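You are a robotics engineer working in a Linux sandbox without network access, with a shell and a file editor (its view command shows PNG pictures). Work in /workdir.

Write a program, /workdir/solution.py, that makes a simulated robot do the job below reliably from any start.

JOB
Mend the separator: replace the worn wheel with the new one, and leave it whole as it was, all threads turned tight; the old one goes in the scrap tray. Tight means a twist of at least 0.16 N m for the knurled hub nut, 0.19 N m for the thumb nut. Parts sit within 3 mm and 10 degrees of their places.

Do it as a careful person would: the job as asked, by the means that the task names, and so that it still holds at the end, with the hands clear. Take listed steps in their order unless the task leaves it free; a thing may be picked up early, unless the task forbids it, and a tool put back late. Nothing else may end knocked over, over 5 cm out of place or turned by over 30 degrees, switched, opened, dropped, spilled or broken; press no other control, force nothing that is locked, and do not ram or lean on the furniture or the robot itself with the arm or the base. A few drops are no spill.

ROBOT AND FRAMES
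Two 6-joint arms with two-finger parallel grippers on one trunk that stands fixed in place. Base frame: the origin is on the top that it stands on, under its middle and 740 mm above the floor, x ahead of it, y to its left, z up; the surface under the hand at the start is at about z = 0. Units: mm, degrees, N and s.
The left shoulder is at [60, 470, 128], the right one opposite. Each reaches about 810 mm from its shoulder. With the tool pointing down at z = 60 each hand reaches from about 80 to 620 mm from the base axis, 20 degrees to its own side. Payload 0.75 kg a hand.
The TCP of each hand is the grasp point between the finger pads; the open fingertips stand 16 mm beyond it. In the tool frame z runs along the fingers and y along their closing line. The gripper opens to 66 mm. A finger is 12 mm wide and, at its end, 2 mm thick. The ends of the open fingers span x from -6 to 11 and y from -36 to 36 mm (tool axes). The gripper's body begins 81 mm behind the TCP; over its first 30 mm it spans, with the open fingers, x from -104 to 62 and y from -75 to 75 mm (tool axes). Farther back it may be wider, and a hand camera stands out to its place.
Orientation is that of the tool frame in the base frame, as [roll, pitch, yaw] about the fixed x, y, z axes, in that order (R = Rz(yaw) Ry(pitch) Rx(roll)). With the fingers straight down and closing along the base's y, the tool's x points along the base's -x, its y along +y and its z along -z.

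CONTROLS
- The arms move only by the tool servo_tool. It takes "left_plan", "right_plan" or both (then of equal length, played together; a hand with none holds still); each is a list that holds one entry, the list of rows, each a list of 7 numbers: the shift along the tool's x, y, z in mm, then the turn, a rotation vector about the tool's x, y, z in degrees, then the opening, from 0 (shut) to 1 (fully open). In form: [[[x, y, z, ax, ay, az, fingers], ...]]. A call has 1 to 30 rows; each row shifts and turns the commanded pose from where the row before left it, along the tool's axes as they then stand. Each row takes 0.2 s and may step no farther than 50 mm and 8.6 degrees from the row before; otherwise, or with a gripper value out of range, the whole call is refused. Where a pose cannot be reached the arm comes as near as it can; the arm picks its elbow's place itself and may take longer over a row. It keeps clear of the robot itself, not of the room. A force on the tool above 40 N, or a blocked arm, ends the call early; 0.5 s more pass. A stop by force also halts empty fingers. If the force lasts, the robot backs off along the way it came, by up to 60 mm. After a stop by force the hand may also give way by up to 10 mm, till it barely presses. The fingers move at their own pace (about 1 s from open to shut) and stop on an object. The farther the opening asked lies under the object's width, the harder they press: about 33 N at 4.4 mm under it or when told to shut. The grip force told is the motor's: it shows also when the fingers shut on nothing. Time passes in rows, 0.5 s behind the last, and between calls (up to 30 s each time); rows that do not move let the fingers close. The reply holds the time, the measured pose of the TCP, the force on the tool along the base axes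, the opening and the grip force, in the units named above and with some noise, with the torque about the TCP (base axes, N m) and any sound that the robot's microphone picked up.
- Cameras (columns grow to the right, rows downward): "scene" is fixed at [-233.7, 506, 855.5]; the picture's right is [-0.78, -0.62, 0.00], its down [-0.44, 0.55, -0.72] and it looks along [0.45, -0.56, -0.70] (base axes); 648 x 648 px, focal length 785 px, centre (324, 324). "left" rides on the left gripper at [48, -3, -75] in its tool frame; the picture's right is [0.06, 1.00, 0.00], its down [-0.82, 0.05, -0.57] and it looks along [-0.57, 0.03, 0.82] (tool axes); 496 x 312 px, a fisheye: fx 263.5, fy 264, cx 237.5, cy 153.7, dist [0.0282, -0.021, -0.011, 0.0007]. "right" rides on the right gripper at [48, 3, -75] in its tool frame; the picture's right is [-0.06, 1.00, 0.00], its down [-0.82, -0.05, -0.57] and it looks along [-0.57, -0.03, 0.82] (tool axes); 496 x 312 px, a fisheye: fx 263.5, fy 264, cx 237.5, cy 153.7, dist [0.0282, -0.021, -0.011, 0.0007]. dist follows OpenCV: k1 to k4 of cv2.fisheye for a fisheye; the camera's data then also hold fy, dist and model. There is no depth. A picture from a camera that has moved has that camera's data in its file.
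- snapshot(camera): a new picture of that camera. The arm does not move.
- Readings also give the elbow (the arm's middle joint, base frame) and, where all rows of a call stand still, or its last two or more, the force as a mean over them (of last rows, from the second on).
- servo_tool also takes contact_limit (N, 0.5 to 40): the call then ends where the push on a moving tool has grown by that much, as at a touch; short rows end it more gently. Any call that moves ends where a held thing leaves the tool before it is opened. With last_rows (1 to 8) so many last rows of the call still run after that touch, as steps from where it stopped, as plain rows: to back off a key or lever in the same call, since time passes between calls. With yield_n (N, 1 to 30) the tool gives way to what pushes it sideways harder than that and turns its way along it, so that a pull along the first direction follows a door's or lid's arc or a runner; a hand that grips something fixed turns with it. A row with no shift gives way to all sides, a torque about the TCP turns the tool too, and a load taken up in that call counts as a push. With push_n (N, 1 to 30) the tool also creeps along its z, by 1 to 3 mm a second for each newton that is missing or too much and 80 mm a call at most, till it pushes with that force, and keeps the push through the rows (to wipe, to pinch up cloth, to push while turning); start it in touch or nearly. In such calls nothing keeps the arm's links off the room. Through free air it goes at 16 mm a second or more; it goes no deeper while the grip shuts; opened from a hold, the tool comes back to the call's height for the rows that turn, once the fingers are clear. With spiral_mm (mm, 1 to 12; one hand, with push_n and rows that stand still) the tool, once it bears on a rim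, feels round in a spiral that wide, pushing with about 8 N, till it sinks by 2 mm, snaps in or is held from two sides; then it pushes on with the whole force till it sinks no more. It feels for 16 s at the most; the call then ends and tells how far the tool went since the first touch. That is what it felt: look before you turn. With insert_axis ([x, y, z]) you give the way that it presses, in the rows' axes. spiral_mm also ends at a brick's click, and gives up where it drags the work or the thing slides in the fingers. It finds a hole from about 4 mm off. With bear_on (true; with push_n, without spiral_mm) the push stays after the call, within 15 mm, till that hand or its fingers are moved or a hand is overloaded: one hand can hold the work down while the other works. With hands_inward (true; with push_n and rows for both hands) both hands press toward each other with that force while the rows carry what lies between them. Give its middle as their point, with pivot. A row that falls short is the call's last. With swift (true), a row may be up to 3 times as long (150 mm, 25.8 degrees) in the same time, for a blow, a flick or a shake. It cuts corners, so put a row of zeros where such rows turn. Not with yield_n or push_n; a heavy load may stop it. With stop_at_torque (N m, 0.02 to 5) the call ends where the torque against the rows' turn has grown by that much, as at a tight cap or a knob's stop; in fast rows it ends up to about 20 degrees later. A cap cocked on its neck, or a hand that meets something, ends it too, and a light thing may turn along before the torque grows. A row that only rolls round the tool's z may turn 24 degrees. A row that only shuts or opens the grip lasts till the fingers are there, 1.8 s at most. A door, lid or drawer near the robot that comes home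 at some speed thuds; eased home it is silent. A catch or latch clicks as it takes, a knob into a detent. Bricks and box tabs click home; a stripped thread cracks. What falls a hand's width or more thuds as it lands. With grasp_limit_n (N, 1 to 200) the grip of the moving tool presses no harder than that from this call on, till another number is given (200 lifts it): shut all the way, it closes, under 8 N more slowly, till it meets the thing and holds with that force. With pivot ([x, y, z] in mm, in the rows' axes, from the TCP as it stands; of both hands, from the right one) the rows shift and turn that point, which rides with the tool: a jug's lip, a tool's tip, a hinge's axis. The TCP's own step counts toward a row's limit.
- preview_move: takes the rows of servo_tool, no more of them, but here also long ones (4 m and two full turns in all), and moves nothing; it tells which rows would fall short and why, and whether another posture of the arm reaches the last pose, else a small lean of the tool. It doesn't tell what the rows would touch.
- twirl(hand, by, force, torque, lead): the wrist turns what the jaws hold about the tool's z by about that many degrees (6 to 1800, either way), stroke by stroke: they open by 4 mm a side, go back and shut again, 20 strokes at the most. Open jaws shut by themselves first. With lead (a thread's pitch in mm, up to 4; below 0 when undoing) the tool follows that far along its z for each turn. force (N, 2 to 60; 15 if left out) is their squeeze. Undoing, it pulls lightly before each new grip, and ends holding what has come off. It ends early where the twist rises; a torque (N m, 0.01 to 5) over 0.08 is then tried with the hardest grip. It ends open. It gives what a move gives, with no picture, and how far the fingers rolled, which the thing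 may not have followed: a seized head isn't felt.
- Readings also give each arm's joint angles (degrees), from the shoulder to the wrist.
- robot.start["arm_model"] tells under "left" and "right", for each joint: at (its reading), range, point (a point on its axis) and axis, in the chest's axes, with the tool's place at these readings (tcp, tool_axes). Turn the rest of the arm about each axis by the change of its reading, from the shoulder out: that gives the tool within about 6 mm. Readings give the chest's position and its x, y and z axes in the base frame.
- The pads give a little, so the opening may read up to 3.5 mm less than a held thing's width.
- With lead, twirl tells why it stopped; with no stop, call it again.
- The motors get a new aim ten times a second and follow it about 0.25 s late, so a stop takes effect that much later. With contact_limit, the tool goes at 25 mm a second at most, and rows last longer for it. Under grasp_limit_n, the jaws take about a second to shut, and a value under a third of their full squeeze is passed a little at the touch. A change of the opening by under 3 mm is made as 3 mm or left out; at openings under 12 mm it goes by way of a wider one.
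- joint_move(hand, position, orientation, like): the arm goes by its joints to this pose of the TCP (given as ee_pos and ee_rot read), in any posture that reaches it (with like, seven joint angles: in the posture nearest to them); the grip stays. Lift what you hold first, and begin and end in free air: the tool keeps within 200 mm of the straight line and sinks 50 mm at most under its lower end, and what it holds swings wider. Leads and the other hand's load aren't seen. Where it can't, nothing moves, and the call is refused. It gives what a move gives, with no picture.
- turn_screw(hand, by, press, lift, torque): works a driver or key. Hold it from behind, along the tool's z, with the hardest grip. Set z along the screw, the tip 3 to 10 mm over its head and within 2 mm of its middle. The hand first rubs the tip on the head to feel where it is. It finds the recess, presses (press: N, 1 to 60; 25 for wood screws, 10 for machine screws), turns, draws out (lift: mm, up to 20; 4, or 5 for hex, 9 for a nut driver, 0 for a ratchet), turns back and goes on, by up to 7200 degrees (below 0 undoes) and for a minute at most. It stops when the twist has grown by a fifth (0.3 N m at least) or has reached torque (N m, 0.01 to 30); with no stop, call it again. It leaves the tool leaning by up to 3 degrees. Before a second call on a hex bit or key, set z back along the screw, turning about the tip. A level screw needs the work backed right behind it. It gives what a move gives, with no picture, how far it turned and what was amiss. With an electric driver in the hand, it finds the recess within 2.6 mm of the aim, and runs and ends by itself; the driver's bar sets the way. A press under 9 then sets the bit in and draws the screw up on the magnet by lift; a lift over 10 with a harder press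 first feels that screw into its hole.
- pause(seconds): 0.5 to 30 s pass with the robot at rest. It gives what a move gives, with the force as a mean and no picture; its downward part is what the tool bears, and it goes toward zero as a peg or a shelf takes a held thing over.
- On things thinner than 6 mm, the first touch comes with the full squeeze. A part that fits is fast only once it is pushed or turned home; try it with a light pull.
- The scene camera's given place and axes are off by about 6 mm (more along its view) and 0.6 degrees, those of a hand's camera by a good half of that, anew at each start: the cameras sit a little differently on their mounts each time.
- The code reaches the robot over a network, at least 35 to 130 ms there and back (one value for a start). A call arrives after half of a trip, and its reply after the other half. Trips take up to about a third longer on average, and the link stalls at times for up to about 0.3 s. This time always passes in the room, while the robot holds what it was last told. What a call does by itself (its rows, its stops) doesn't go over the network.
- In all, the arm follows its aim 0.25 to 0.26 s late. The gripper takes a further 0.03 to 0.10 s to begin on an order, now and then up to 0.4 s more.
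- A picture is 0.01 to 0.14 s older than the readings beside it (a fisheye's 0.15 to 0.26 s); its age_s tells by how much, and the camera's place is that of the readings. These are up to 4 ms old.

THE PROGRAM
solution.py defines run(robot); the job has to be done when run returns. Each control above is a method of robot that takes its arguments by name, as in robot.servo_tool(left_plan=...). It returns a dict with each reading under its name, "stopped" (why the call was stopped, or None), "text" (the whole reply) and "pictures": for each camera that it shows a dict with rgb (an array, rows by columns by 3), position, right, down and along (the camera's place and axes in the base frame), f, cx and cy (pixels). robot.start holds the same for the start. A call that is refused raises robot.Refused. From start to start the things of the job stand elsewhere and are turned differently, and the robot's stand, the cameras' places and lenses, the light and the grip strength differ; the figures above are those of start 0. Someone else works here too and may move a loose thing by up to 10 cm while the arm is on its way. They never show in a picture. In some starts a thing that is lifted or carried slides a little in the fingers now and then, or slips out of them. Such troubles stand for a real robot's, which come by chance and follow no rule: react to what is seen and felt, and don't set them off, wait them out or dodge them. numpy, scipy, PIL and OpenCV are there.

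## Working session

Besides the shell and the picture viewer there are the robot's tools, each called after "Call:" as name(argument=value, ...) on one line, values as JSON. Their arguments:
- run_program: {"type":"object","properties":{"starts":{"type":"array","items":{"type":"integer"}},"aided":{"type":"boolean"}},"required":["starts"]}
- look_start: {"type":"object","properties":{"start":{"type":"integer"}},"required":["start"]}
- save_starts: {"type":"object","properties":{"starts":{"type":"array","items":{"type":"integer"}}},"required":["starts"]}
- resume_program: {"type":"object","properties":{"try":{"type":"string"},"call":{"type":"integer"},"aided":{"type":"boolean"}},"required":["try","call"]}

Start 0 reads:
t: 0.0
left_ee_pos: [272.1, 227.9, 314.8]
left_ee_rot: [179.1, -0.7, 179.9]
left_wrist_force: [0.0, -0.7, -0.1]
left_moment: [0.03, 0.0, 0.02]
left_opening: 66.1
left_finger_force: 0.1
left_joint angles: [48.8, -4.2, 0.0, 78.2, 0.0, 107.2, 48.7]
left_elbow: [85.1, 441.9, 431.9]
right_ee_pos: [300.2, -469.7, 324.3]
right_ee_rot: [-179.9, -0.9, -179.6]
right_wrist_force: [0.1, 0.9, -0.5]
right_moment: [0.0, -0.03, 0.01]
right_opening: 66.1
right_finger_force: 0.1
right_joint angles: [0.2, -19.1, 0.0, 91.0, -0.1, 109.0, -0.3]
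right_elbow: [17.9, -470.0, 431.0]
chest position: [-0.2, 0.0, 128.0]
chest axes: [[1.0, 0.0, 0.0], [0.0, 1.0, 0.0], [0.0, 0.0, 1.0]]
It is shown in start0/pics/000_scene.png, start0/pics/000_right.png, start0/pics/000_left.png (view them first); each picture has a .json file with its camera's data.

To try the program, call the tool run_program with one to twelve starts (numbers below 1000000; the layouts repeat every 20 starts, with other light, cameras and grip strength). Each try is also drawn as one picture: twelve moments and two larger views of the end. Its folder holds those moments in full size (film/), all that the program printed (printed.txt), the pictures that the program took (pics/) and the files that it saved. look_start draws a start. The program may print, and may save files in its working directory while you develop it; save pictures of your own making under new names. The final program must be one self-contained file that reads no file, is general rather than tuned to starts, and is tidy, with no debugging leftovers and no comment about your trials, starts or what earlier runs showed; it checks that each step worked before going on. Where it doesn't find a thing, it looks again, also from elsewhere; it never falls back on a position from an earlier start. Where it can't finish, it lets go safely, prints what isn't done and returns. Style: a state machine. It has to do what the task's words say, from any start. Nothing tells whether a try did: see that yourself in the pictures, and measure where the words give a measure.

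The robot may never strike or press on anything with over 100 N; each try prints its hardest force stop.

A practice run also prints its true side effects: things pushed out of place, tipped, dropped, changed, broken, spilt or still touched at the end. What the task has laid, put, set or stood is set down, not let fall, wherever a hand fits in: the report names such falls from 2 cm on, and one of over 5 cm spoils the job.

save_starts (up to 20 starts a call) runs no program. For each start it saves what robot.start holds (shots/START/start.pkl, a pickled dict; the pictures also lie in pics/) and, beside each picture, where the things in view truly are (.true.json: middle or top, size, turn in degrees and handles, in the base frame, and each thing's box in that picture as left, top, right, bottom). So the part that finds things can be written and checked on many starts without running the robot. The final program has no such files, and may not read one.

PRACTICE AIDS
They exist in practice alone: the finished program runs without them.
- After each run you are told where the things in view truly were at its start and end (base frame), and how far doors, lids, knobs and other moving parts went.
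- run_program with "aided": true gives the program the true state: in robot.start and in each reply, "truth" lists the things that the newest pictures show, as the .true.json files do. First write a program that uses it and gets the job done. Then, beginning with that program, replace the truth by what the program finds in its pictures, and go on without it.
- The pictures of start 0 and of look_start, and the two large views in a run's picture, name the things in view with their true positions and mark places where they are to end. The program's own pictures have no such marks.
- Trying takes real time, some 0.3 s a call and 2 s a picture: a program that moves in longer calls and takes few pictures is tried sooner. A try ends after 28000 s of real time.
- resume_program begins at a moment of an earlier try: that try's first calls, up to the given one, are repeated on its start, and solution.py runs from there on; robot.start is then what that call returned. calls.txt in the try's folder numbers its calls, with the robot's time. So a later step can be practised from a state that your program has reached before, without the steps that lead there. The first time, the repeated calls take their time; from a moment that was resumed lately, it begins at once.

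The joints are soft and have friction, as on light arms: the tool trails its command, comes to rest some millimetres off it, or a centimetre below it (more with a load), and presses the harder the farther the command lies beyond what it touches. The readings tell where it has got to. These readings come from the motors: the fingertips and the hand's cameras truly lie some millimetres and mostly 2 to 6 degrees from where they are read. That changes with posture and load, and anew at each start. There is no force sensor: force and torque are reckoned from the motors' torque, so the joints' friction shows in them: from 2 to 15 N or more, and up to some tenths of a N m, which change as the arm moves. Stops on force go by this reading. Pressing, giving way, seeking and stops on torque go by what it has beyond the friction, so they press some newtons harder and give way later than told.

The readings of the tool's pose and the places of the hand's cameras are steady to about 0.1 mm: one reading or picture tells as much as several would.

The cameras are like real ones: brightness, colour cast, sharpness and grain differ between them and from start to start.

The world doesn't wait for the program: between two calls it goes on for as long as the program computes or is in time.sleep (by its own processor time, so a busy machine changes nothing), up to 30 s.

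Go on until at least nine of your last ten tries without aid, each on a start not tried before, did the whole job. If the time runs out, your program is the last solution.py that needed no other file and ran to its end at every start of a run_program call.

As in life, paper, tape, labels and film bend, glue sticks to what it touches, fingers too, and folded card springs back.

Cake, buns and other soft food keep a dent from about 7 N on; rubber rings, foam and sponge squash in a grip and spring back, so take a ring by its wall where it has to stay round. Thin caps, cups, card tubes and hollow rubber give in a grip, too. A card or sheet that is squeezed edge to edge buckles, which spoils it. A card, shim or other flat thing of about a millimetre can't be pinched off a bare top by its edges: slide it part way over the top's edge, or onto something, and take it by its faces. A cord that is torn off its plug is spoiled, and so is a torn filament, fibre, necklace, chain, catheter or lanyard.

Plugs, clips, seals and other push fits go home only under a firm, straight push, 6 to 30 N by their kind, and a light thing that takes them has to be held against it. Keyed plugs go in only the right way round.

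```bash
cd /workdir; ls -laR . | head -50; cat start0/pics/*.json; nproc; free -g; python3 -V; pip list 2>/dev/null
```

```text
.:
total 16
drwxr-xr-x  4 agent agent 4096 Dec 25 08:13 .
drwxr-xr-x 22 root  root  4096 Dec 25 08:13 ..
drwxr-xr-x  2 agent agent 4096 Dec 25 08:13 pics
drwxr-xr-x  3 agent agent 4096 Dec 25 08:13 start0

./pics:
total 8
drwxr-xr-x 2 agent agent 4096 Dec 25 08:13 .
drwxr-xr-x 4 agent agent 4096 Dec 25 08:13 ..

./start0:
total 12
drwxr-xr-x 3 agent agent 4096 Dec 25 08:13 .
drwxr-xr-x 4 agent agent 4096 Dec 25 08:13 ..
drwxr-xr-x 2 agent agent 4096 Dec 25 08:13 pics

./start0/pics:
total 916
drwxr-xr-x 2 agent agent   4096 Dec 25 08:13 .
drwxr-xr-x 3 agent agent   4096 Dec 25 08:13 ..
-rw-r--r-- 1 agent agent    270 Jan  1  1970 000_left.json
-rw-r--r-- 1 agent agent 204902 Jan  1  1970 000_left.png
-rw-r--r-- 1 agent agent    272 Jan  1  1970 000_right.json
-rw-r--r-- 1 agent agent 172394 Jan  1  1970 000_right.png
-rw-r--r-- 1 agent agent    197 Jan  1  1970 000_scene.json
-rw-r--r-- 1 agent agent 532055 Jan  1  1970 000_scene.png
{"position": [225.6, 224.2, 389.2], "right": [-0.0589, 0.9982, 0.0146], "down": [0.8231, 0.0403, 0.5665], "along": [0.5649, 0.0454, -0.8238], "f": 263.5, "cx": 237.5, "cy": 153.7, "fy": 264.0, "dist": [0.0282, -0.021, -0.011, 0.0007], "model": "fisheye", "age_s": 0.196}{"position": [253.7, -467.9, 399.5], "right": [0.0518, 0.9986, -0.0031], "down": [0.825, -0.0411, 0.5636], "along": [0.5628, -0.0317, -0.8261], "f": 263.5, "cx": 237.5, "cy": 153.7, "fy": 264.0, "dist": [0.0282, -0.021, -0.011, 0.0007], "model": "fisheye", "age_s": 0.256}{"position": [-233.7, 506.0, 855.5], "right": [-0.7813, -0.6242, 0.0], "down": [-0.4355, 0.5452, -0.7163], "along": [0.4471, -0.5597, -0.6978], "f": 784.9, "cx": 324.0, "cy": 324.0,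 "age_s": 0.101}2
               total        used        free      shared  buff/cache   available
Mem:               3           0           3           0           0           3
Swap:              0           0           0
Python 3.13.15
```

View /workdir/start0/pics/000_scene.png

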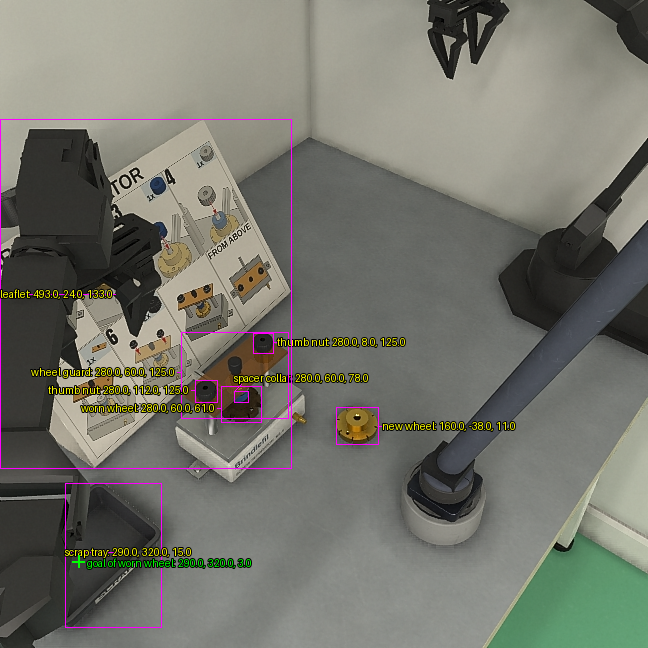

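View /workdir/start0/pics/000_right.png

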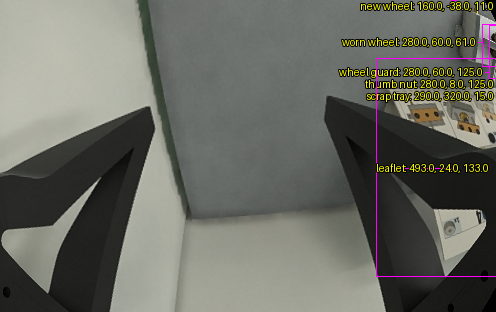

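View /workdir/start0/pics/000_left.png

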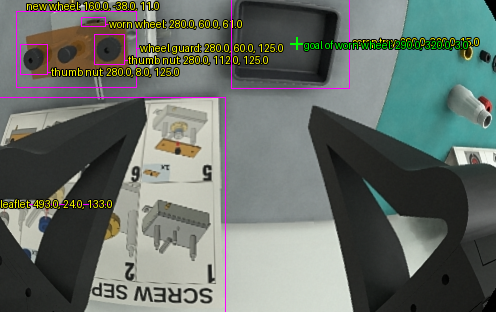

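Call:
save_starts(starts=[0,1,2,3,4,5,6,7,8,9,10,11,12,13,14,15,16,17,18,19])

```text
shots/0: start.pkl, pics/000_scene.true.json, pics/000_right.true.json, pics/000_left.true.json
shots/1: start.pkl, pics/000_scene.true.json, pics/000_right.true.json, pics/000_left.true.json
shots/2: start.pkl, pics/000_scene.true.json, pics/000_right.true.json, pics/000_left.true.json
shots/3: start.pkl, pics/000_scene.true.json, pics/000_right.true.json, pics/000_left.true.json
shots/4: start.pkl, pics/000_scene.true.json, pics/000_right.true.json, pics/000_left.true.json
shots/5: start.pkl, pics/000_scene.true.json, pics/000_right.true.json, pics/000_left.true.json
shots/6: start.pkl, pics/000_scene.true.json, pics/000_right.true.json, pics/000_left.true.json
shots/7: start.pkl, pics/000_scene.true.json, pics/000_right.true.json, pics/000_left.true.json
shots/8: start.pkl, pics/000_scene.true.json, pics/000_right.true.json, pics/000_left.true.json
shots/9: start.pkl, pics/000_scene.true.json, pics/000_right.true.json, pics/000_left.true.json
shots/10: start.pkl, pics/000_scene.true.json, pics/000_right.true.json, pics/000_left.true.json
shots/11: start.pkl, pics/000_scene.true.json, pics/000_right.true.json, pics/000_left.true.json
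shots/12: start.pkl, pics/000_scene.true.json, pics/000_right.true.json, pics/000_left.true.json
shots/13: start.pkl, pics/000_scene.true.json, pics/000_right.true.json, pics/000_left.true.json
shots/14: start.pkl, pics/000_scene.true.json, pics/000_right.true.json, pics/000_left.true.json
shots/15: start.pkl, pics/000_scene.true.json, pics/000_right.true.json, pics/000_left.true.json
shots/16: start.pkl, pics/000_scene.true.json, pics/000_right.true.json, pics/000_left.true.json
shots/17: start.pkl, pics/000_scene.true.json, pics/000_right.true.json, pics/000_left.true.json
shots/18: start.pkl, pics/000_scene.true.json, pics/000_right.true.json, pics/000_left.true.json
shots/19: start.pkl, pics/000_scene.true.json, pics/000_right.true.json, pics/000_left.true.json
```

```bash
cd /workdir; ls -R shots | head -30; ls pics | head; python3 -c "
import numpy, scipy, cv2, PIL; print(numpy.__version__, scipy.__version__, cv2.__version__, PIL.__version__)"; python3 -c "import matplotlib; print(matplotlib.__version__)"; which gcc g++ cc
```

```text
shots:
0
1
10
11
12
13
14
15
16
17
18
19
2
3
4
5
6
7
8
9

shots/0:
pics
start.pkl

shots/0/pics:
000_left.json
000_left.png
000_left.true.json
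2.3.5 1.16.1 4.12.0 12.3.0Traceback (most recent call last):
  File "<string>", line 1, in <module>
    import matplotlib; print(matplotlib.__version__)
    ^^^^^^^^^^^^^^^^^
ModuleNotFoundError: No module named 'matplotlib'
which: no gcc in (/usr/local/sbin:/usr/local/bin:/usr/sbin:/usr/bin:/sbin:/bin)
which: no g++ in (/usr/local/sbin:/usr/local/bin:/usr/sbin:/usr/bin:/sbin:/bin)
which: no cc in (/usr/local/sbin:/usr/local/bin:/usr/sbin:/usr/bin:/sbin:/bin)
```

```bash
cd /workdir; cat shots/0/pics/000_scene.true.json; echo; python3 -c "
import pickle
d=pickle.load(open('shots/0/start.pkl','rb'))
for k,v in d.items():
    if k=='pictures':
        for c,p in v.items(): print(c,{a:(b if a!='rgb' else b.shape) for a,b in p.items()})
    else: print(k,v)
"
python3 -c "
from PIL import Image
for g in range(5):
    M=Image.new('RGB',(1296,1296))
    for i in range(4):
        M.paste(Image.open(f'shots/{g*4+i}/pics/000_scene.png'),((i%2)*648,(i//2)*648))
    M.save(f'/tmp/m{g}.png')
"
```

```text
{"time_s": 0.0, "things": [{"name": "new wheel", "centre": [160.0, -38.0, 11.0], "size": [56.0, 56.0, 22.0], "yaw": -178.0, "tilt": 0, "foot_top_z": [0.0, 22.0], "box": [336, 407, 378, 444]}, {"name": "spacer collar", "centre": [280.0, 60.0, 78.0], "size": [25.0, 25.0, 11.0], "yaw": -90.0, "tilt": 0, "foot_top_z": [72.0, 83.0], "box": [234, 391, 248, 402]}, {"name": "wheel guard", "centre": [280.0, 60.0, 125.0], "size": [136.0, 56.0, 25.0], "yaw": -90.0, "tilt": 0, "foot_top_z": [112.0, 137.0], "box": [181, 332, 288, 418]}, {"name": "thumb nut", "centre": [280.0, 112.0, 125.0], "size": [26.0, 26.0, 16.0], "yaw": -90.0, "tilt": 0, "foot_top_z": [117.0, 133.0], "box": [195, 380, 217, 402]}, {"name": "thumb nut", "centre": [280.0, 8.0, 125.0], "size": [26.0, 26.0, 16.0], "yaw": -90.0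, "tilt": 0, "foot_top_z": [117.0, 133.0], "box": [253, 333, 273, 353]}, {"name": "worn wheel", "centre": [280.0, 60.0, 61.0], "size": [56.0, 56.0, 22.0], "yaw": -90.0, "tilt": 0, "foot_top_z": [50.0, 72.0], "box": [221, 386, 261, 422]}, {"name": "scrap tray", "top": [290.0, 320.0, 3.0], "size": [120.0, 90.0], "yaw": -90.0}, {"name": "scrap tray", "centre": [290.0, 320.0, 15.0], "size": [150.0, 120.0, 30.0], "yaw": -90.0, "tilt": 0, "foot_top_z": [0.0, 30.0], "box": [65, 483, 161, 627]}, {"name": "leaflet", "centre": [493.0, 24.0, 133.0], "size": [420.0, 193.0, 265.0], "yaw": -87.0, "tilt": 0, "foot_top_z": [0.0, 265.0], "box": [0, 119, 291, 468]}]}
stopped None
text t: 0.0
left_ee_pos: [272.1, 227.9, 314.8]
left_ee_rot: [179.1, -0.7, 179.9]
left_wrist_force: [0.0, -0.7, -0.1]
left_moment: [0.03, 0.0, 0.02]
left_opening: 66.1
left_finger_force: 0.1
left_joint angles: [48.8, -4.2, 0.0, 78.2, 0.0, 107.2, 48.7]
left_elbow: [85.1, 441.9, 431.9]
right_ee_pos: [300.2, -469.7, 324.3]
right_ee_rot: [-179.9, -0.9, -179.6]
right_wrist_force: [0.1, 0.9, -0.5]
right_moment: [0.0, -0.03, 0.01]
right_opening: 66.1
right_finger_force: 0.1
right_joint angles: [0.2, -19.1, 0.0, 91.0, -0.1, 109.0, -0.3]
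right_elbow: [17.9, -470.0, 431.0]
chest position: [-0.2, 0.0, 128.0]
chest axes: [[1.0, 0.0, 0.0], [0.0, 1.0, 0.0], [0.0, 0.0, 1.0]]
t 0.0
left_ee_pos [272.1, 227.9, 314.8]
left_ee_rot [179.1, -0.7, 179.9]
left_wrist_force [0.0, -0.7, -0.1]
left_moment [0.03, 0.0, 0.02]
left_opening 66.1
left_finger_force 0.1
left_joint angles [48.8, -4.2, 0.0, 78.2, 0.0, 107.2, 48.7]
left_elbow [85.1, 441.9, 431.9]
right_ee_pos [300.2, -469.7, 324.3]
right_ee_rot [-179.9, -0.9, -179.6]
right_wrist_force [0.1, 0.9, -0.5]
right_moment [0.0, -0.03, 0.01]
right_opening 66.1
right_finger_force 0.1
right_joint angles [0.2, -19.1, 0.0, 91.0, -0.1, 109.0, -0.3]
right_elbow [17.9, -470.0, 431.0]
chest position [-0.2, 0.0, 128.0]
chest axes [[1.0, 0.0, 0.0], [0.0, 1.0, 0.0], [0.0, 0.0, 1.0]]
scene {'position': array([-233.7,  506. ,  855.5]), 'right': array([-0.7813, -0.6242,  0.    ]), 'down': array([-0.4355,  0.5452, -0.7163]), 'along': array([ 0.4471, -0.5597, -0.6978]), 'f': 784.9, 'cx': 324.0, 'cy': 324.0, 'age_s': 0.101, 'rgb': (648, 648, 3)}
right {'position': array([ 253.7, -467.9,  399.5]), 'right': array([ 0.0518,  0.9986, -0.0031]), 'down': array([ 0.825 , -0.0411,  0.5636]), 'along': array([ 0.5628, -0.0317, -0.8261]), 'f': 263.5, 'cx': 237.5, 'cy': 153.7, 'fy': 264.0, 'dist': array([ 0.0282, -0.021 , -0.011 ,  0.0007]), 'model': 'fisheye', 'age_s': 0.256, 'rgb': (312, 496, 3)}
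left {'position': array([225.6, 224.2, 389.2]), 'right': array([-0.0589,  0.9982,  0.0146]), 'down': array([0.8231, 0.0403, 0.5665]), 'along': array([ 0.5649,  0.0454, -0.8238]), 'f': 263.5, 'cx': 237.5, 'cy': 153.7, 'fy': 264.0, 'dist': array([ 0.0282, -0.021 , -0.011 ,  0.0007]), 'model': 'fisheye', 'age_s': 0.196, 'rgb': (312, 496, 3)}
arm_model {'left': {'at': [48.82, -4.19, 0.0, 78.17, 0.02, 107.19, 48.69], 'range': [[-175.0, 175.0], [-104.0, 70.0], [0.0, 0.0], [2.0, 178.0], [-175.0, 175.0], [-105.0, 126.0], [-175.0, 175.0]], 'point': [[60.0, 470.0, -48.0], [60.0, 470.0, 0.0], [60.0, 470.0, 0.0], [84.7, 441.8, 303.6], [211.2, 297.1, 358.8], [274.5, 224.8, 386.4], [273.1, 226.3, 281.7]], 'axis': [[0.0, 0.0, -1.0], [0.7527, 0.6584, 0.0], [0.0, 0.0, 0.0], [0.7527, 0.6584, 0.0], [-0.6328, 0.7234, -0.276], [0.7527, 0.6583, -0.0003], [0.0136, -0.0151, 0.9998]], 'slides': [False, False, False, False, False, False, False], 'tcp': [271.9, 227.8, 186.7], 'tool_axes': [[-0.9999, 0.0015, 0.0128], [0.0017, 0.9999, 0.015], [-0.0128, 0.0151, -0.9998]]}, 'right': {'at': [0.16, -19.06, 0.0, 90.99, -0.08, 109.01, -0.34], 'range': [[-175.0, 175.0], [-104.0, 70.0], [0.0, 0.0], [2.0, 178.0], [-175.0, 175.0], [-105.0, 126.0], [-175.0, 175.0]], 'point': [[60.0, -470.0, -48.0], [60.0, -470.0, 0.0], [60.0, -470.0, 0.0], [18.3, -470.1, 303.0], [208.5, -469.6, 365.1], [303.5, -469.3, 396.1], [301.8, -469.5, 291.3]], 'axis': [[0.0, 0.0, 1.0], [-0.0027, 1.0, 0.0], [0.0, 0.0, 0.0], [-0.0027, 1.0, 0.0], [0.9507, 0.0026, 0.3101], [-0.0023, 1.0, -0.0014], [-0.0165, -0.0014, -0.9999]], 'slides': [False, False, False, False, False, False, False], 'tcp': [300.3, -469.6, 196.4], 'tool_axes': [[-0.9998, -0.0075, 0.0157], [-0.0075, 1.0, -0.0013], [-0.0157, -0.0014, -0.9999]]}}
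```

View /tmp/m0.png

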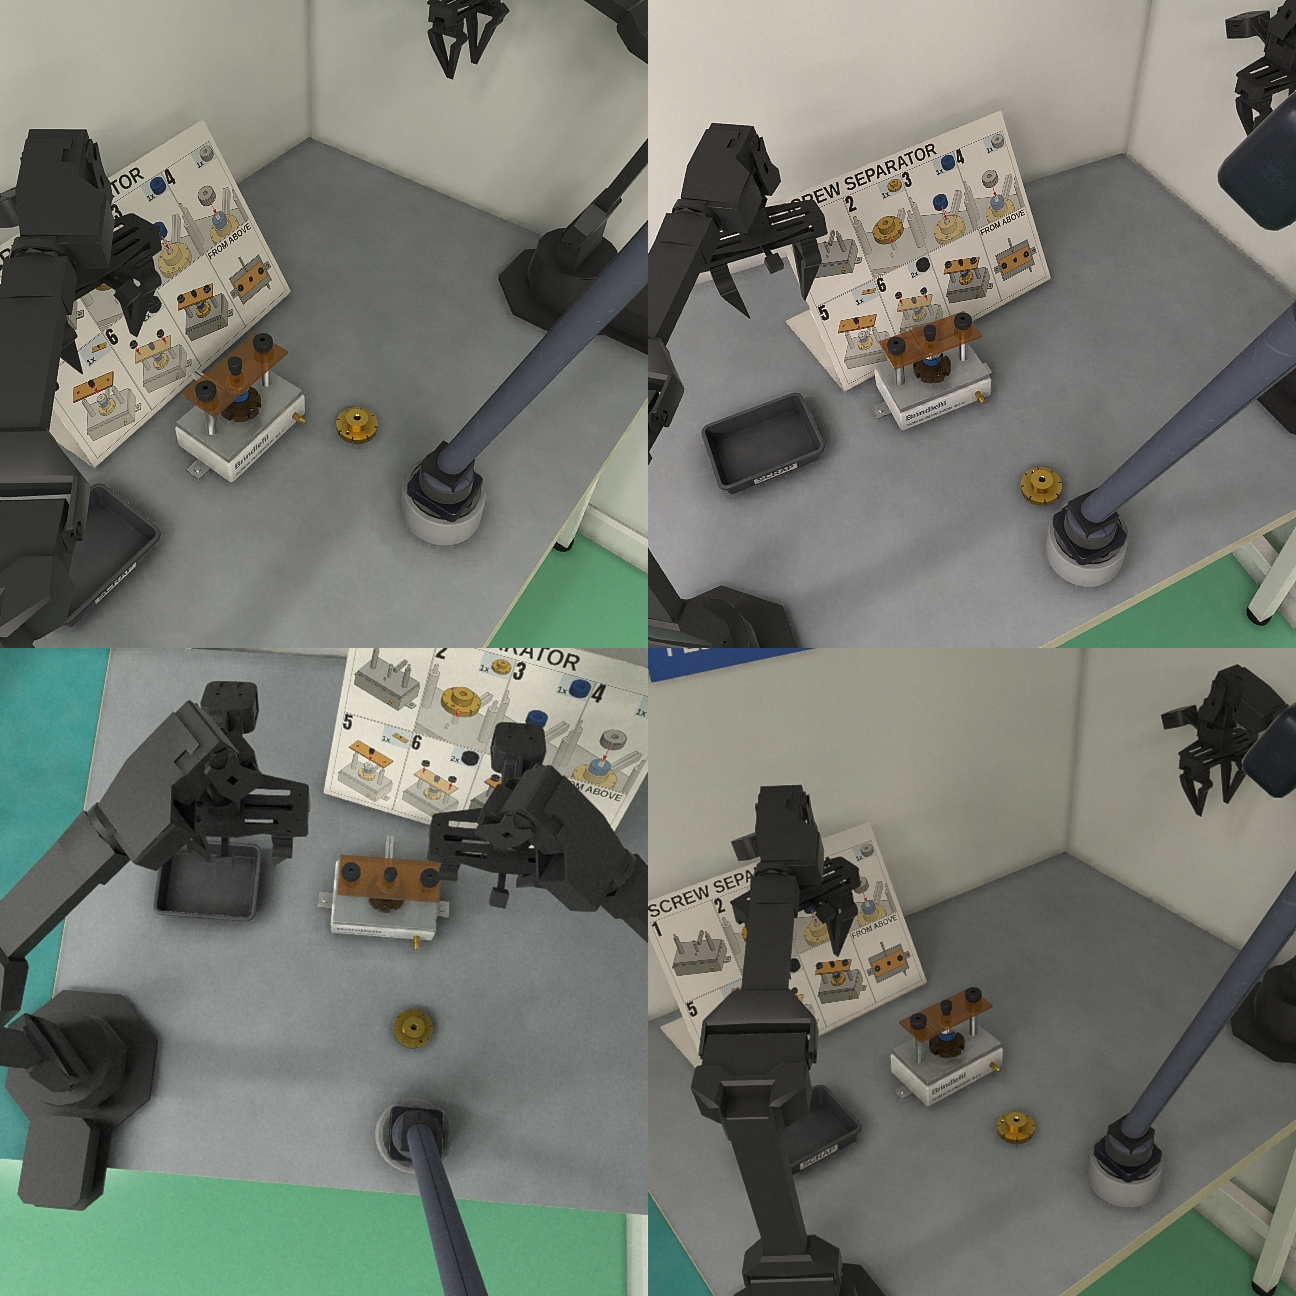

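View /tmp/m1.png

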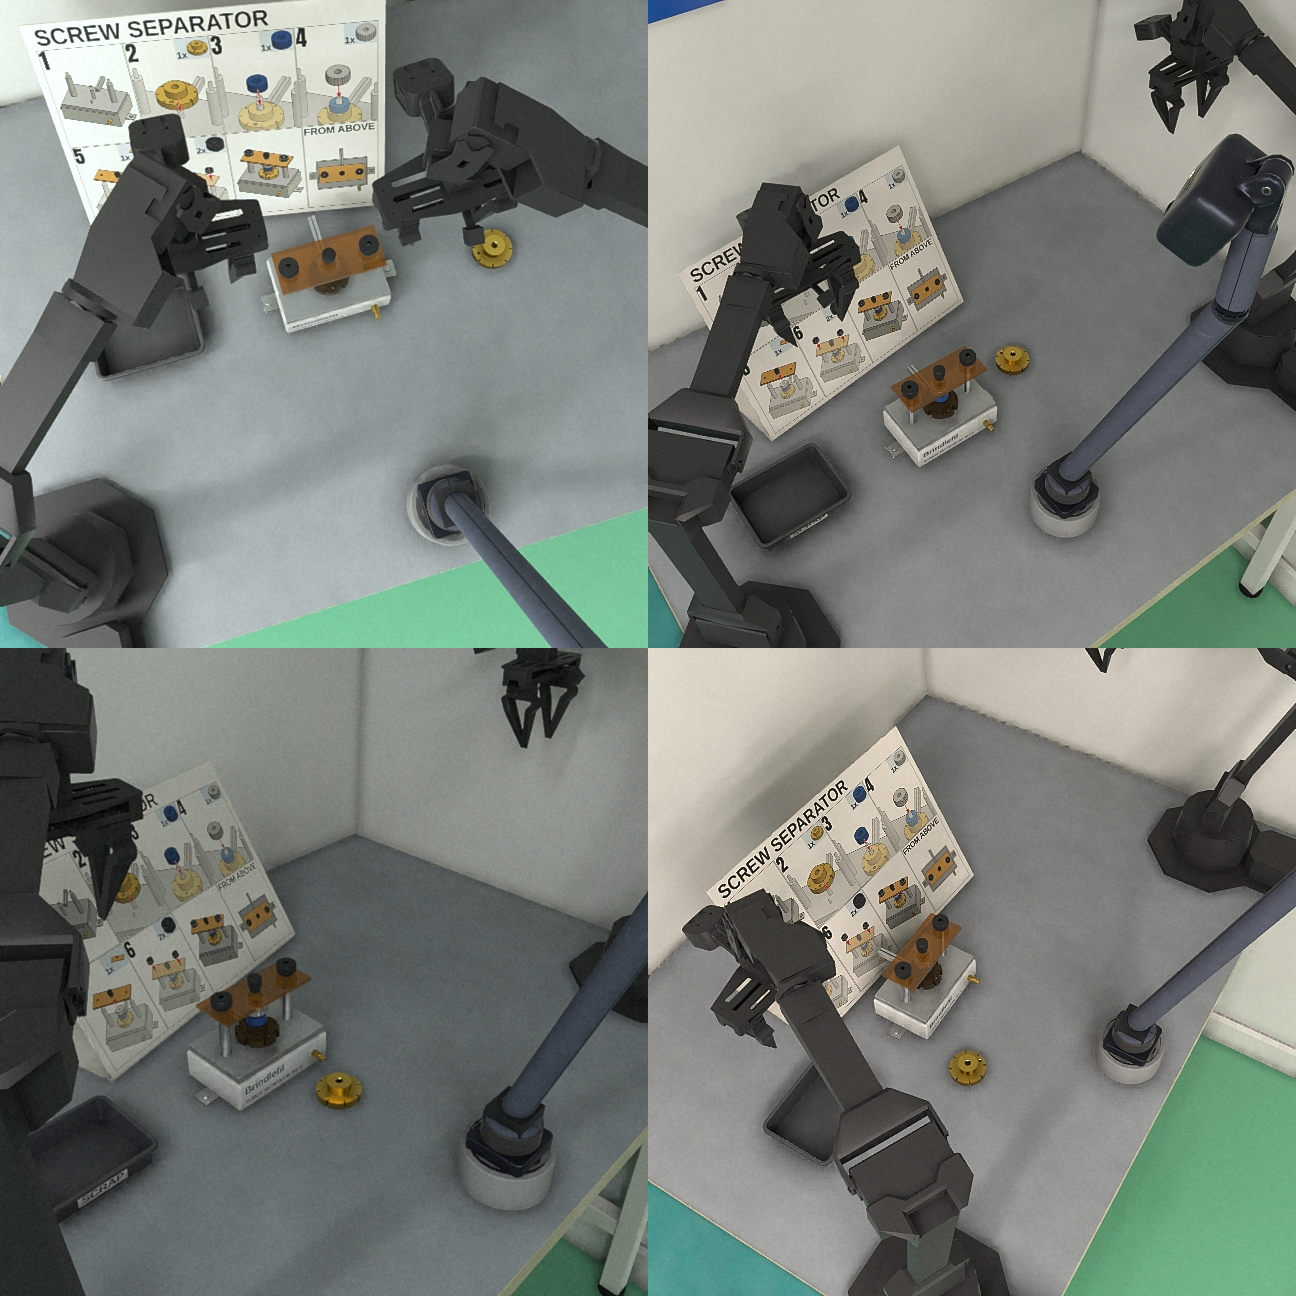

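View /tmp/m2.png

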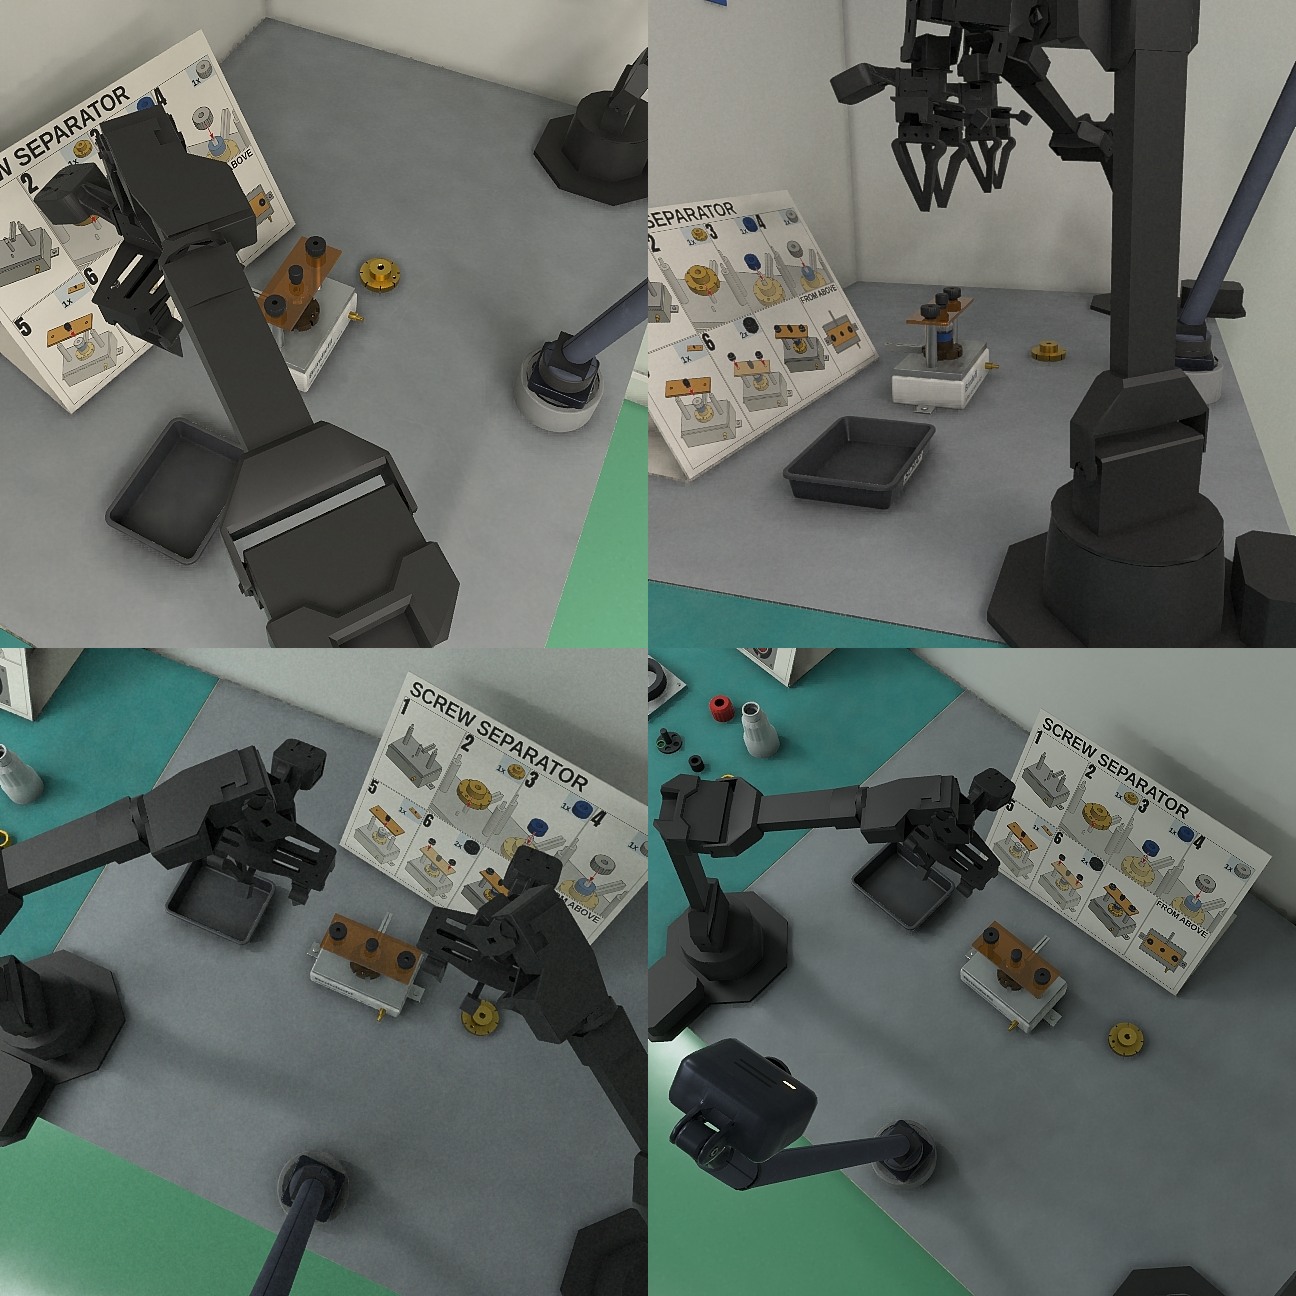

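```bash
cd /workdir; python3 -c "
import json,pickle,glob
for s in range(20):
    T={}
    seen=set()
    out=[]
    for c in ['scene','left','right']:
        for t in json.load(open(f'shots/{s}/pics/000_{c}.true.json'))['things']:
            if 'centre' not in t: continue
            k=(t['name'],tuple(t['centre']))
            if k in seen: continue
            seen.add(k); out.append(t)
    d=pickle.load(open(f'shots/{s}/start.pkl','rb'))
    print(s,'L',d['left_ee_pos'],'R',d['right_ee_pos'],'cam',d['pictures']['scene']['position'], d['chest position'], d['arm_model']['left']['point'][1])
    print('   ','; '.join(f\"{t['name']} {[int(x) for x in t['centre']]} y{t['yaw']:.0f}\" for t in sorted(out,key=lambda t:t['name'])))
"
```

```text
0 L [272.1, 227.9, 314.8] R [300.2, -469.7, 324.3] cam [-233.7  506.   855.5] [-0.2, 0.0, 128.0] [60.0, 470.0, 0.0]
    leaflet [493, 24, 133] y-87; new wheel [160, -38, 11] y-178; scrap tray [290, 320, 15] y-90; spacer collar [280, 60, 78] y-90; thumb nut [280, 112, 125] y-90; thumb nut [280, 8, 125] y-90; wheel guard [280, 60, 125] y-90; worn wheel [280, 60, 61] y-90
1 L [331.3, 255.5, 285.4] R [300.2, -470.4, 324.2] cam [-359.6  347.2  903.6] [-0.1, 0.1, 128.0] [60.0, 470.0, 0.0]
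    knurled hub nut [330, 60, 91] y-90; leaflet [520, -7, 133] y-80; new wheel [105, 2, 11] y92; scrap tray [340, 320, 15] y-90; spacer collar [330, 60, 78] y-90; thumb nut [330, 112, 125] y-90; thumb nut [330, 8, 125] y-90; wheel guard [330, 60, 125] y-90; worn wheel [330, 60, 61] y-90
2 L [270.5, 229.0, 334.9] R [284.4, -45.8, 283.7] cam [ -10.5  102.2 1036.1] [-0.2, -0.0, 128.0] [60.0, 470.0, 0.0]
    leaflet [545, -63, 133] y-103; new wheel [147, 7, 11] y-55; scrap tray [340, 320, 15] y-90; thumb nut [330, 112, 125] y-90; thumb nut [330, 8, 125] y-90; wheel guard [330, 60, 125] y-90; worn wheel [330, 60, 61] y-90
3 L [298.5, 294.3, 346.1] R [300.5, -470.0, 324.3] cam [-523.9  686.5  976.2] [-0.2, -0.1, 127.9] [60.0, 470.0, 0.0]
    knurled hub nut [330, 60, 91] y-90; leaflet [620, 167, 133] y-88; new wheel [163, 59, 11] y120; scrap tray [340, 320, 15] y-90; spacer collar [330, 60, 78] y-90; thumb nut [330, 112, 125] y-90; thumb nut [330, 8, 125] y-90; wheel guard [330, 60, 125] y-90; worn wheel [330, 60, 61] y-90
4 L [289.5, 204.2, 285.5] R [283.9, -48.8, 283.6] cam [ 39.9 149.  987.4] [-0.0, -0.0, 128.0] [60.0, 470.0, 0.0]
    leaflet [558, 136, 133] y-101; new wheel [315, -177, 11] y-176; scrap tray [340, 320, 15] y-90; thumb nut [330, 112, 125] y-90; thumb nut [330, 8, 125] y-90; wheel guard [330, 60, 125] y-90; worn wheel [330, 60, 61] y-90
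5 L [272.7, 227.3, 308.9] R [300.5, -470.5, 324.2] cam [-459.5  512.8 1153.3] [0.1, 0.2, 128.1] [60.0, 470.0, 0.0]
    leaflet [482, 100, 133] y-81; new wheel [263, -109, 11] y111; scrap tray [240, 320, 15] y-90; spacer collar [230, 60, 78] y-90; thumb nut [230, 112, 125] y-90; thumb nut [230, 8, 125] y-90; wheel guard [230, 60, 125] y-90; worn wheel [230, 60, 61] y-90
6 L [292.9, 299.6, 331.1] R [300.5, -469.6, 324.4] cam [-278.8  572.3  664.1] [-0.1, -0.1, 128.0] [60.0, 470.0, 0.0]
    knurled hub nut [330, 60, 91] y-90; new wheel [219, 29, 11] y80; scrap tray [340, 320, 15] y-90; spacer collar [330, 60, 78] y-90; thumb nut [330, 112, 125] y-90; thumb nut [330, 8, 125] y-90; wheel guard [330, 60, 125] y-90; worn wheel [330, 60, 61] y-90
7 L [340.0, 331.8, 286.3] R [300.0, -470.0, 323.7] cam [-154.8  706.3 1202.6] [-0.1, -0.1, 128.1] [60.0, 470.0, 0.0]
    leaflet [503, 10, 133] y-94; new wheel [199, 147, 11] y-30; scrap tray [340, 320, 15] y-90; spacer collar [330, 60, 78] y-90; thumb nut [330, 112, 125] y-90; thumb nut [330, 8, 125] y-90; wheel guard [330, 60, 125] y-90; worn wheel [330, 60, 61] y-90
8 L [326.0, 262.5, 286.2] R [300.5, -469.9, 324.1] cam [ 23.6 581.2 845.6] [0.0, 0.0, 127.9] [60.0, 470.0, 0.0]
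    leaflet [571, 66, 133] y-103; new wheel [277, -82, 11] y-87; scrap tray [340, 320, 15] y-90; thumb nut [330, 112, 125] y-90; thumb nut [330, 8, 125] y-90; wheel guard [330, 60, 125] y-90; worn wheel [330, 60, 61] y-90
9 L [296.5, 194.7, 285.4] R [285.5, -38.2, 282.7] cam [ 70.4 918.8 349. ] [0.1, -0.0, 128.1] [60.0, 470.0, 0.0]
    knurled hub nut [330, 60, 91] y-90; leaflet [582, 166, 133] y-96; new wheel [204, -112, 11] y33; scrap tray [340, 320, 15] y-90; spacer collar [330, 60, 78] y-90; thumb nut [330, 112, 125] y-90; thumb nut [330, 8, 125] y-90; wheel guard [330, 60, 125] y-90; worn wheel [330, 60, 61] y-90
10 L [298.1, 191.2, 285.8] R [279.2, -70.9, 284.4] cam [ 30.   11.  967.4] [-0.0, 0.1, 128.1] [60.0, 470.0, 0.0]
    leaflet [571, -36, 133] y-101; new wheel [333, -132, 11] y-110; scrap tray [340, 320, 15] y-90; thumb nut [330, 112, 125] y-90; thumb nut [330, 8, 125] y-90; wheel guard [330, 60, 125] y-90; worn wheel [330, 60, 61] y-90
11 L [305.1, 178.6, 285.2] R [300.6, -470.2, 324.6] cam [-128.1 -250.3 1400.9] [-0.1, -0.3, 128.0] [60.0, 470.0, 0.0]
    leaflet [581, 58, 133] y-88; new wheel [379, -141, 11] y-127; scrap tray [340, 320, 15] y-90; thumb nut [330, 112, 125] y-90; thumb nut [330, 8, 125] y-90; wheel guard [330, 60, 125] y-90; worn wheel [330, 60, 61] y-90
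12 L [299.0, 189.6, 315.3] R [284.8, -41.7, 284.3] cam [150.7 728.  694. ] [0.3, 0.0, 128.1] [60.0, 470.0, 0.0]
    leaflet [596, 127, 133] y-95; new wheel [286, -115, 11] y164; scrap tray [340, 320, 15] y-90; thumb nut [330, 112, 125] y-90; thumb nut [330, 8, 125] y-90; wheel guard [330, 60, 125] y-90; worn wheel [330, 60, 61] y-90
13 L [309.4, 282.4, 326.6] R [300.4, -470.5, 324.3] cam [-277.6  482.5  769.2] [0.0, 0.1, 128.0] [60.0, 470.0, 0.0]
    knurled hub nut [280, 60, 91] y-90; new wheel [377, -129, 11] y119; scrap tray [290, 320, 15] y-90; spacer collar [280, 60, 78] y-90; thumb nut [280, 112, 125] y-90; thumb nut [280, 8, 125] y-90; wheel guard [280, 60, 125] y-90; worn wheel [280, 60, 61] y-90
14 L [317.0, 273.7, 285.8] R [280.3, -66.7, 284.1] cam [-154.7  555.2  768.9] [-0.0, 0.0, 128.0] [60.0, 470.0, 0.0]
    leaflet [571, 15, 133] y-77; new wheel [283, -118, 11] y-139; scrap tray [340, 320, 15] y-90; spacer collar [330, 60, 78] y-90; thumb nut [330, 112, 125] y-90; thumb nut [330, 8, 125] y-90; wheel guard [330, 60, 125] y-90; worn wheel [330, 60, 61] y-90
15 L [358.0, 406.7, 286.3] R [300.2, -470.0, 324.0] cam [-113.6  512.5  890.9] [0.0, 0.0, 127.9] [60.0, 470.0, 0.0]
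    clamp ring [185, 710, 7] y-90; grip housing [290, 730, 53] y-90; leaflet [507, 68, 133] y-88; new wheel [243, 193, 11] y-20; scrap tray [240, 320, 15] y-90; thumb nut [230, 112, 125] y-90; thumb nut [230, 8, 125] y-90; wheel guard [230, 60, 125] y-90; worn wheel [230, 60, 61] y-90
16 L [311.9, 279.7, 326.7] R [300.4, -469.2, 324.2] cam [-419.6  488.9  693.4] [0.1, 0.0, 128.2] [60.0, 470.0, 0.0]
    knurled hub nut [230, 60, 91] y-90; leaflet [493, 149, 133] y-82; new wheel [156, -88, 11] y31; scrap tray [240, 320, 15] y-90; spacer collar [230, 60, 78] y-90; thumb nut [230, 112, 125] y-90; thumb nut [230, 8, 125] y-90; wheel guard [230, 60, 125] y-90; worn wheel [230, 60, 61] y-90
17 L [301.4, 186.0, 284.9] R [300.4, -469.2, 324.2] cam [-278.2  432.1  762.7] [0.1, -0.0, 128.0] [60.0, 470.0, 0.0]
    knurled hub nut [330, 60, 91] y-90; leaflet [577, 135, 133] y-83; new wheel [337, -144, 11] y-71; scrap tray [340, 320, 15] y-90; spacer collar [330, 60, 78] y-90; thumb nut [330, 112, 125] y-90; thumb nut [330, 8, 125] y-90; wheel guard [330, 60, 125] y-90; worn wheel [330, 60, 61] y-90
18 L [362.7, 369.0, 285.7] R [300.2, -469.2, 323.7] cam [-473.2  850.9  834.3] [0.1, 0.1, 128.0] [60.0, 470.0, 0.0]
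    grip housing [390, 730, 53] y-90; knurled hub nut [330, 60, 91] y-90; new wheel [174, 68, 11] y54; scrap tray [340, 320, 15] y-90; spacer collar [330, 60, 78] y-90; thumb nut [330, 112, 125] y-90; thumb nut [330, 8, 125] y-90; wheel guard [330, 60, 125] y-90; worn wheel [330, 60, 61] y-90
19 L [281.1, 215.4, 285.5] R [281.8, -59.0, 284.0] cam [-363.   981.1  539.5] [-0.0, -0.0, 128.0] [60.0, 470.0, 0.0]
    knurled hub nut [330, 60, 91] y-90; leaflet [576, 172, 133] y-78; new wheel [366, -135, 11] y4; scrap tray [340, 320, 15] y-90; spacer collar [330, 60, 78] y-90; thumb nut [330, 112, 125] y-90; thumb nut [330, 8, 125] y-90; wheel guard [330, 60, 125] y-90; worn wheel [330, 60, 61] y-90
```

```bash
cd /workdir; python3 -c "
from PIL import Image
a=Image.open('shots/4/pics/000_scene.png').crop((20,0,400,230)).resize((1330,805),Image.LANCZOS)
b=Image.open('shots/9/pics/000_scene.png').crop((0,180,430,490)).resize((1290,930),Image.LANCZOS)
a.save('/tmp/a.png'); b.save('/tmp/b.png')
"
```

```text
(no output)
```

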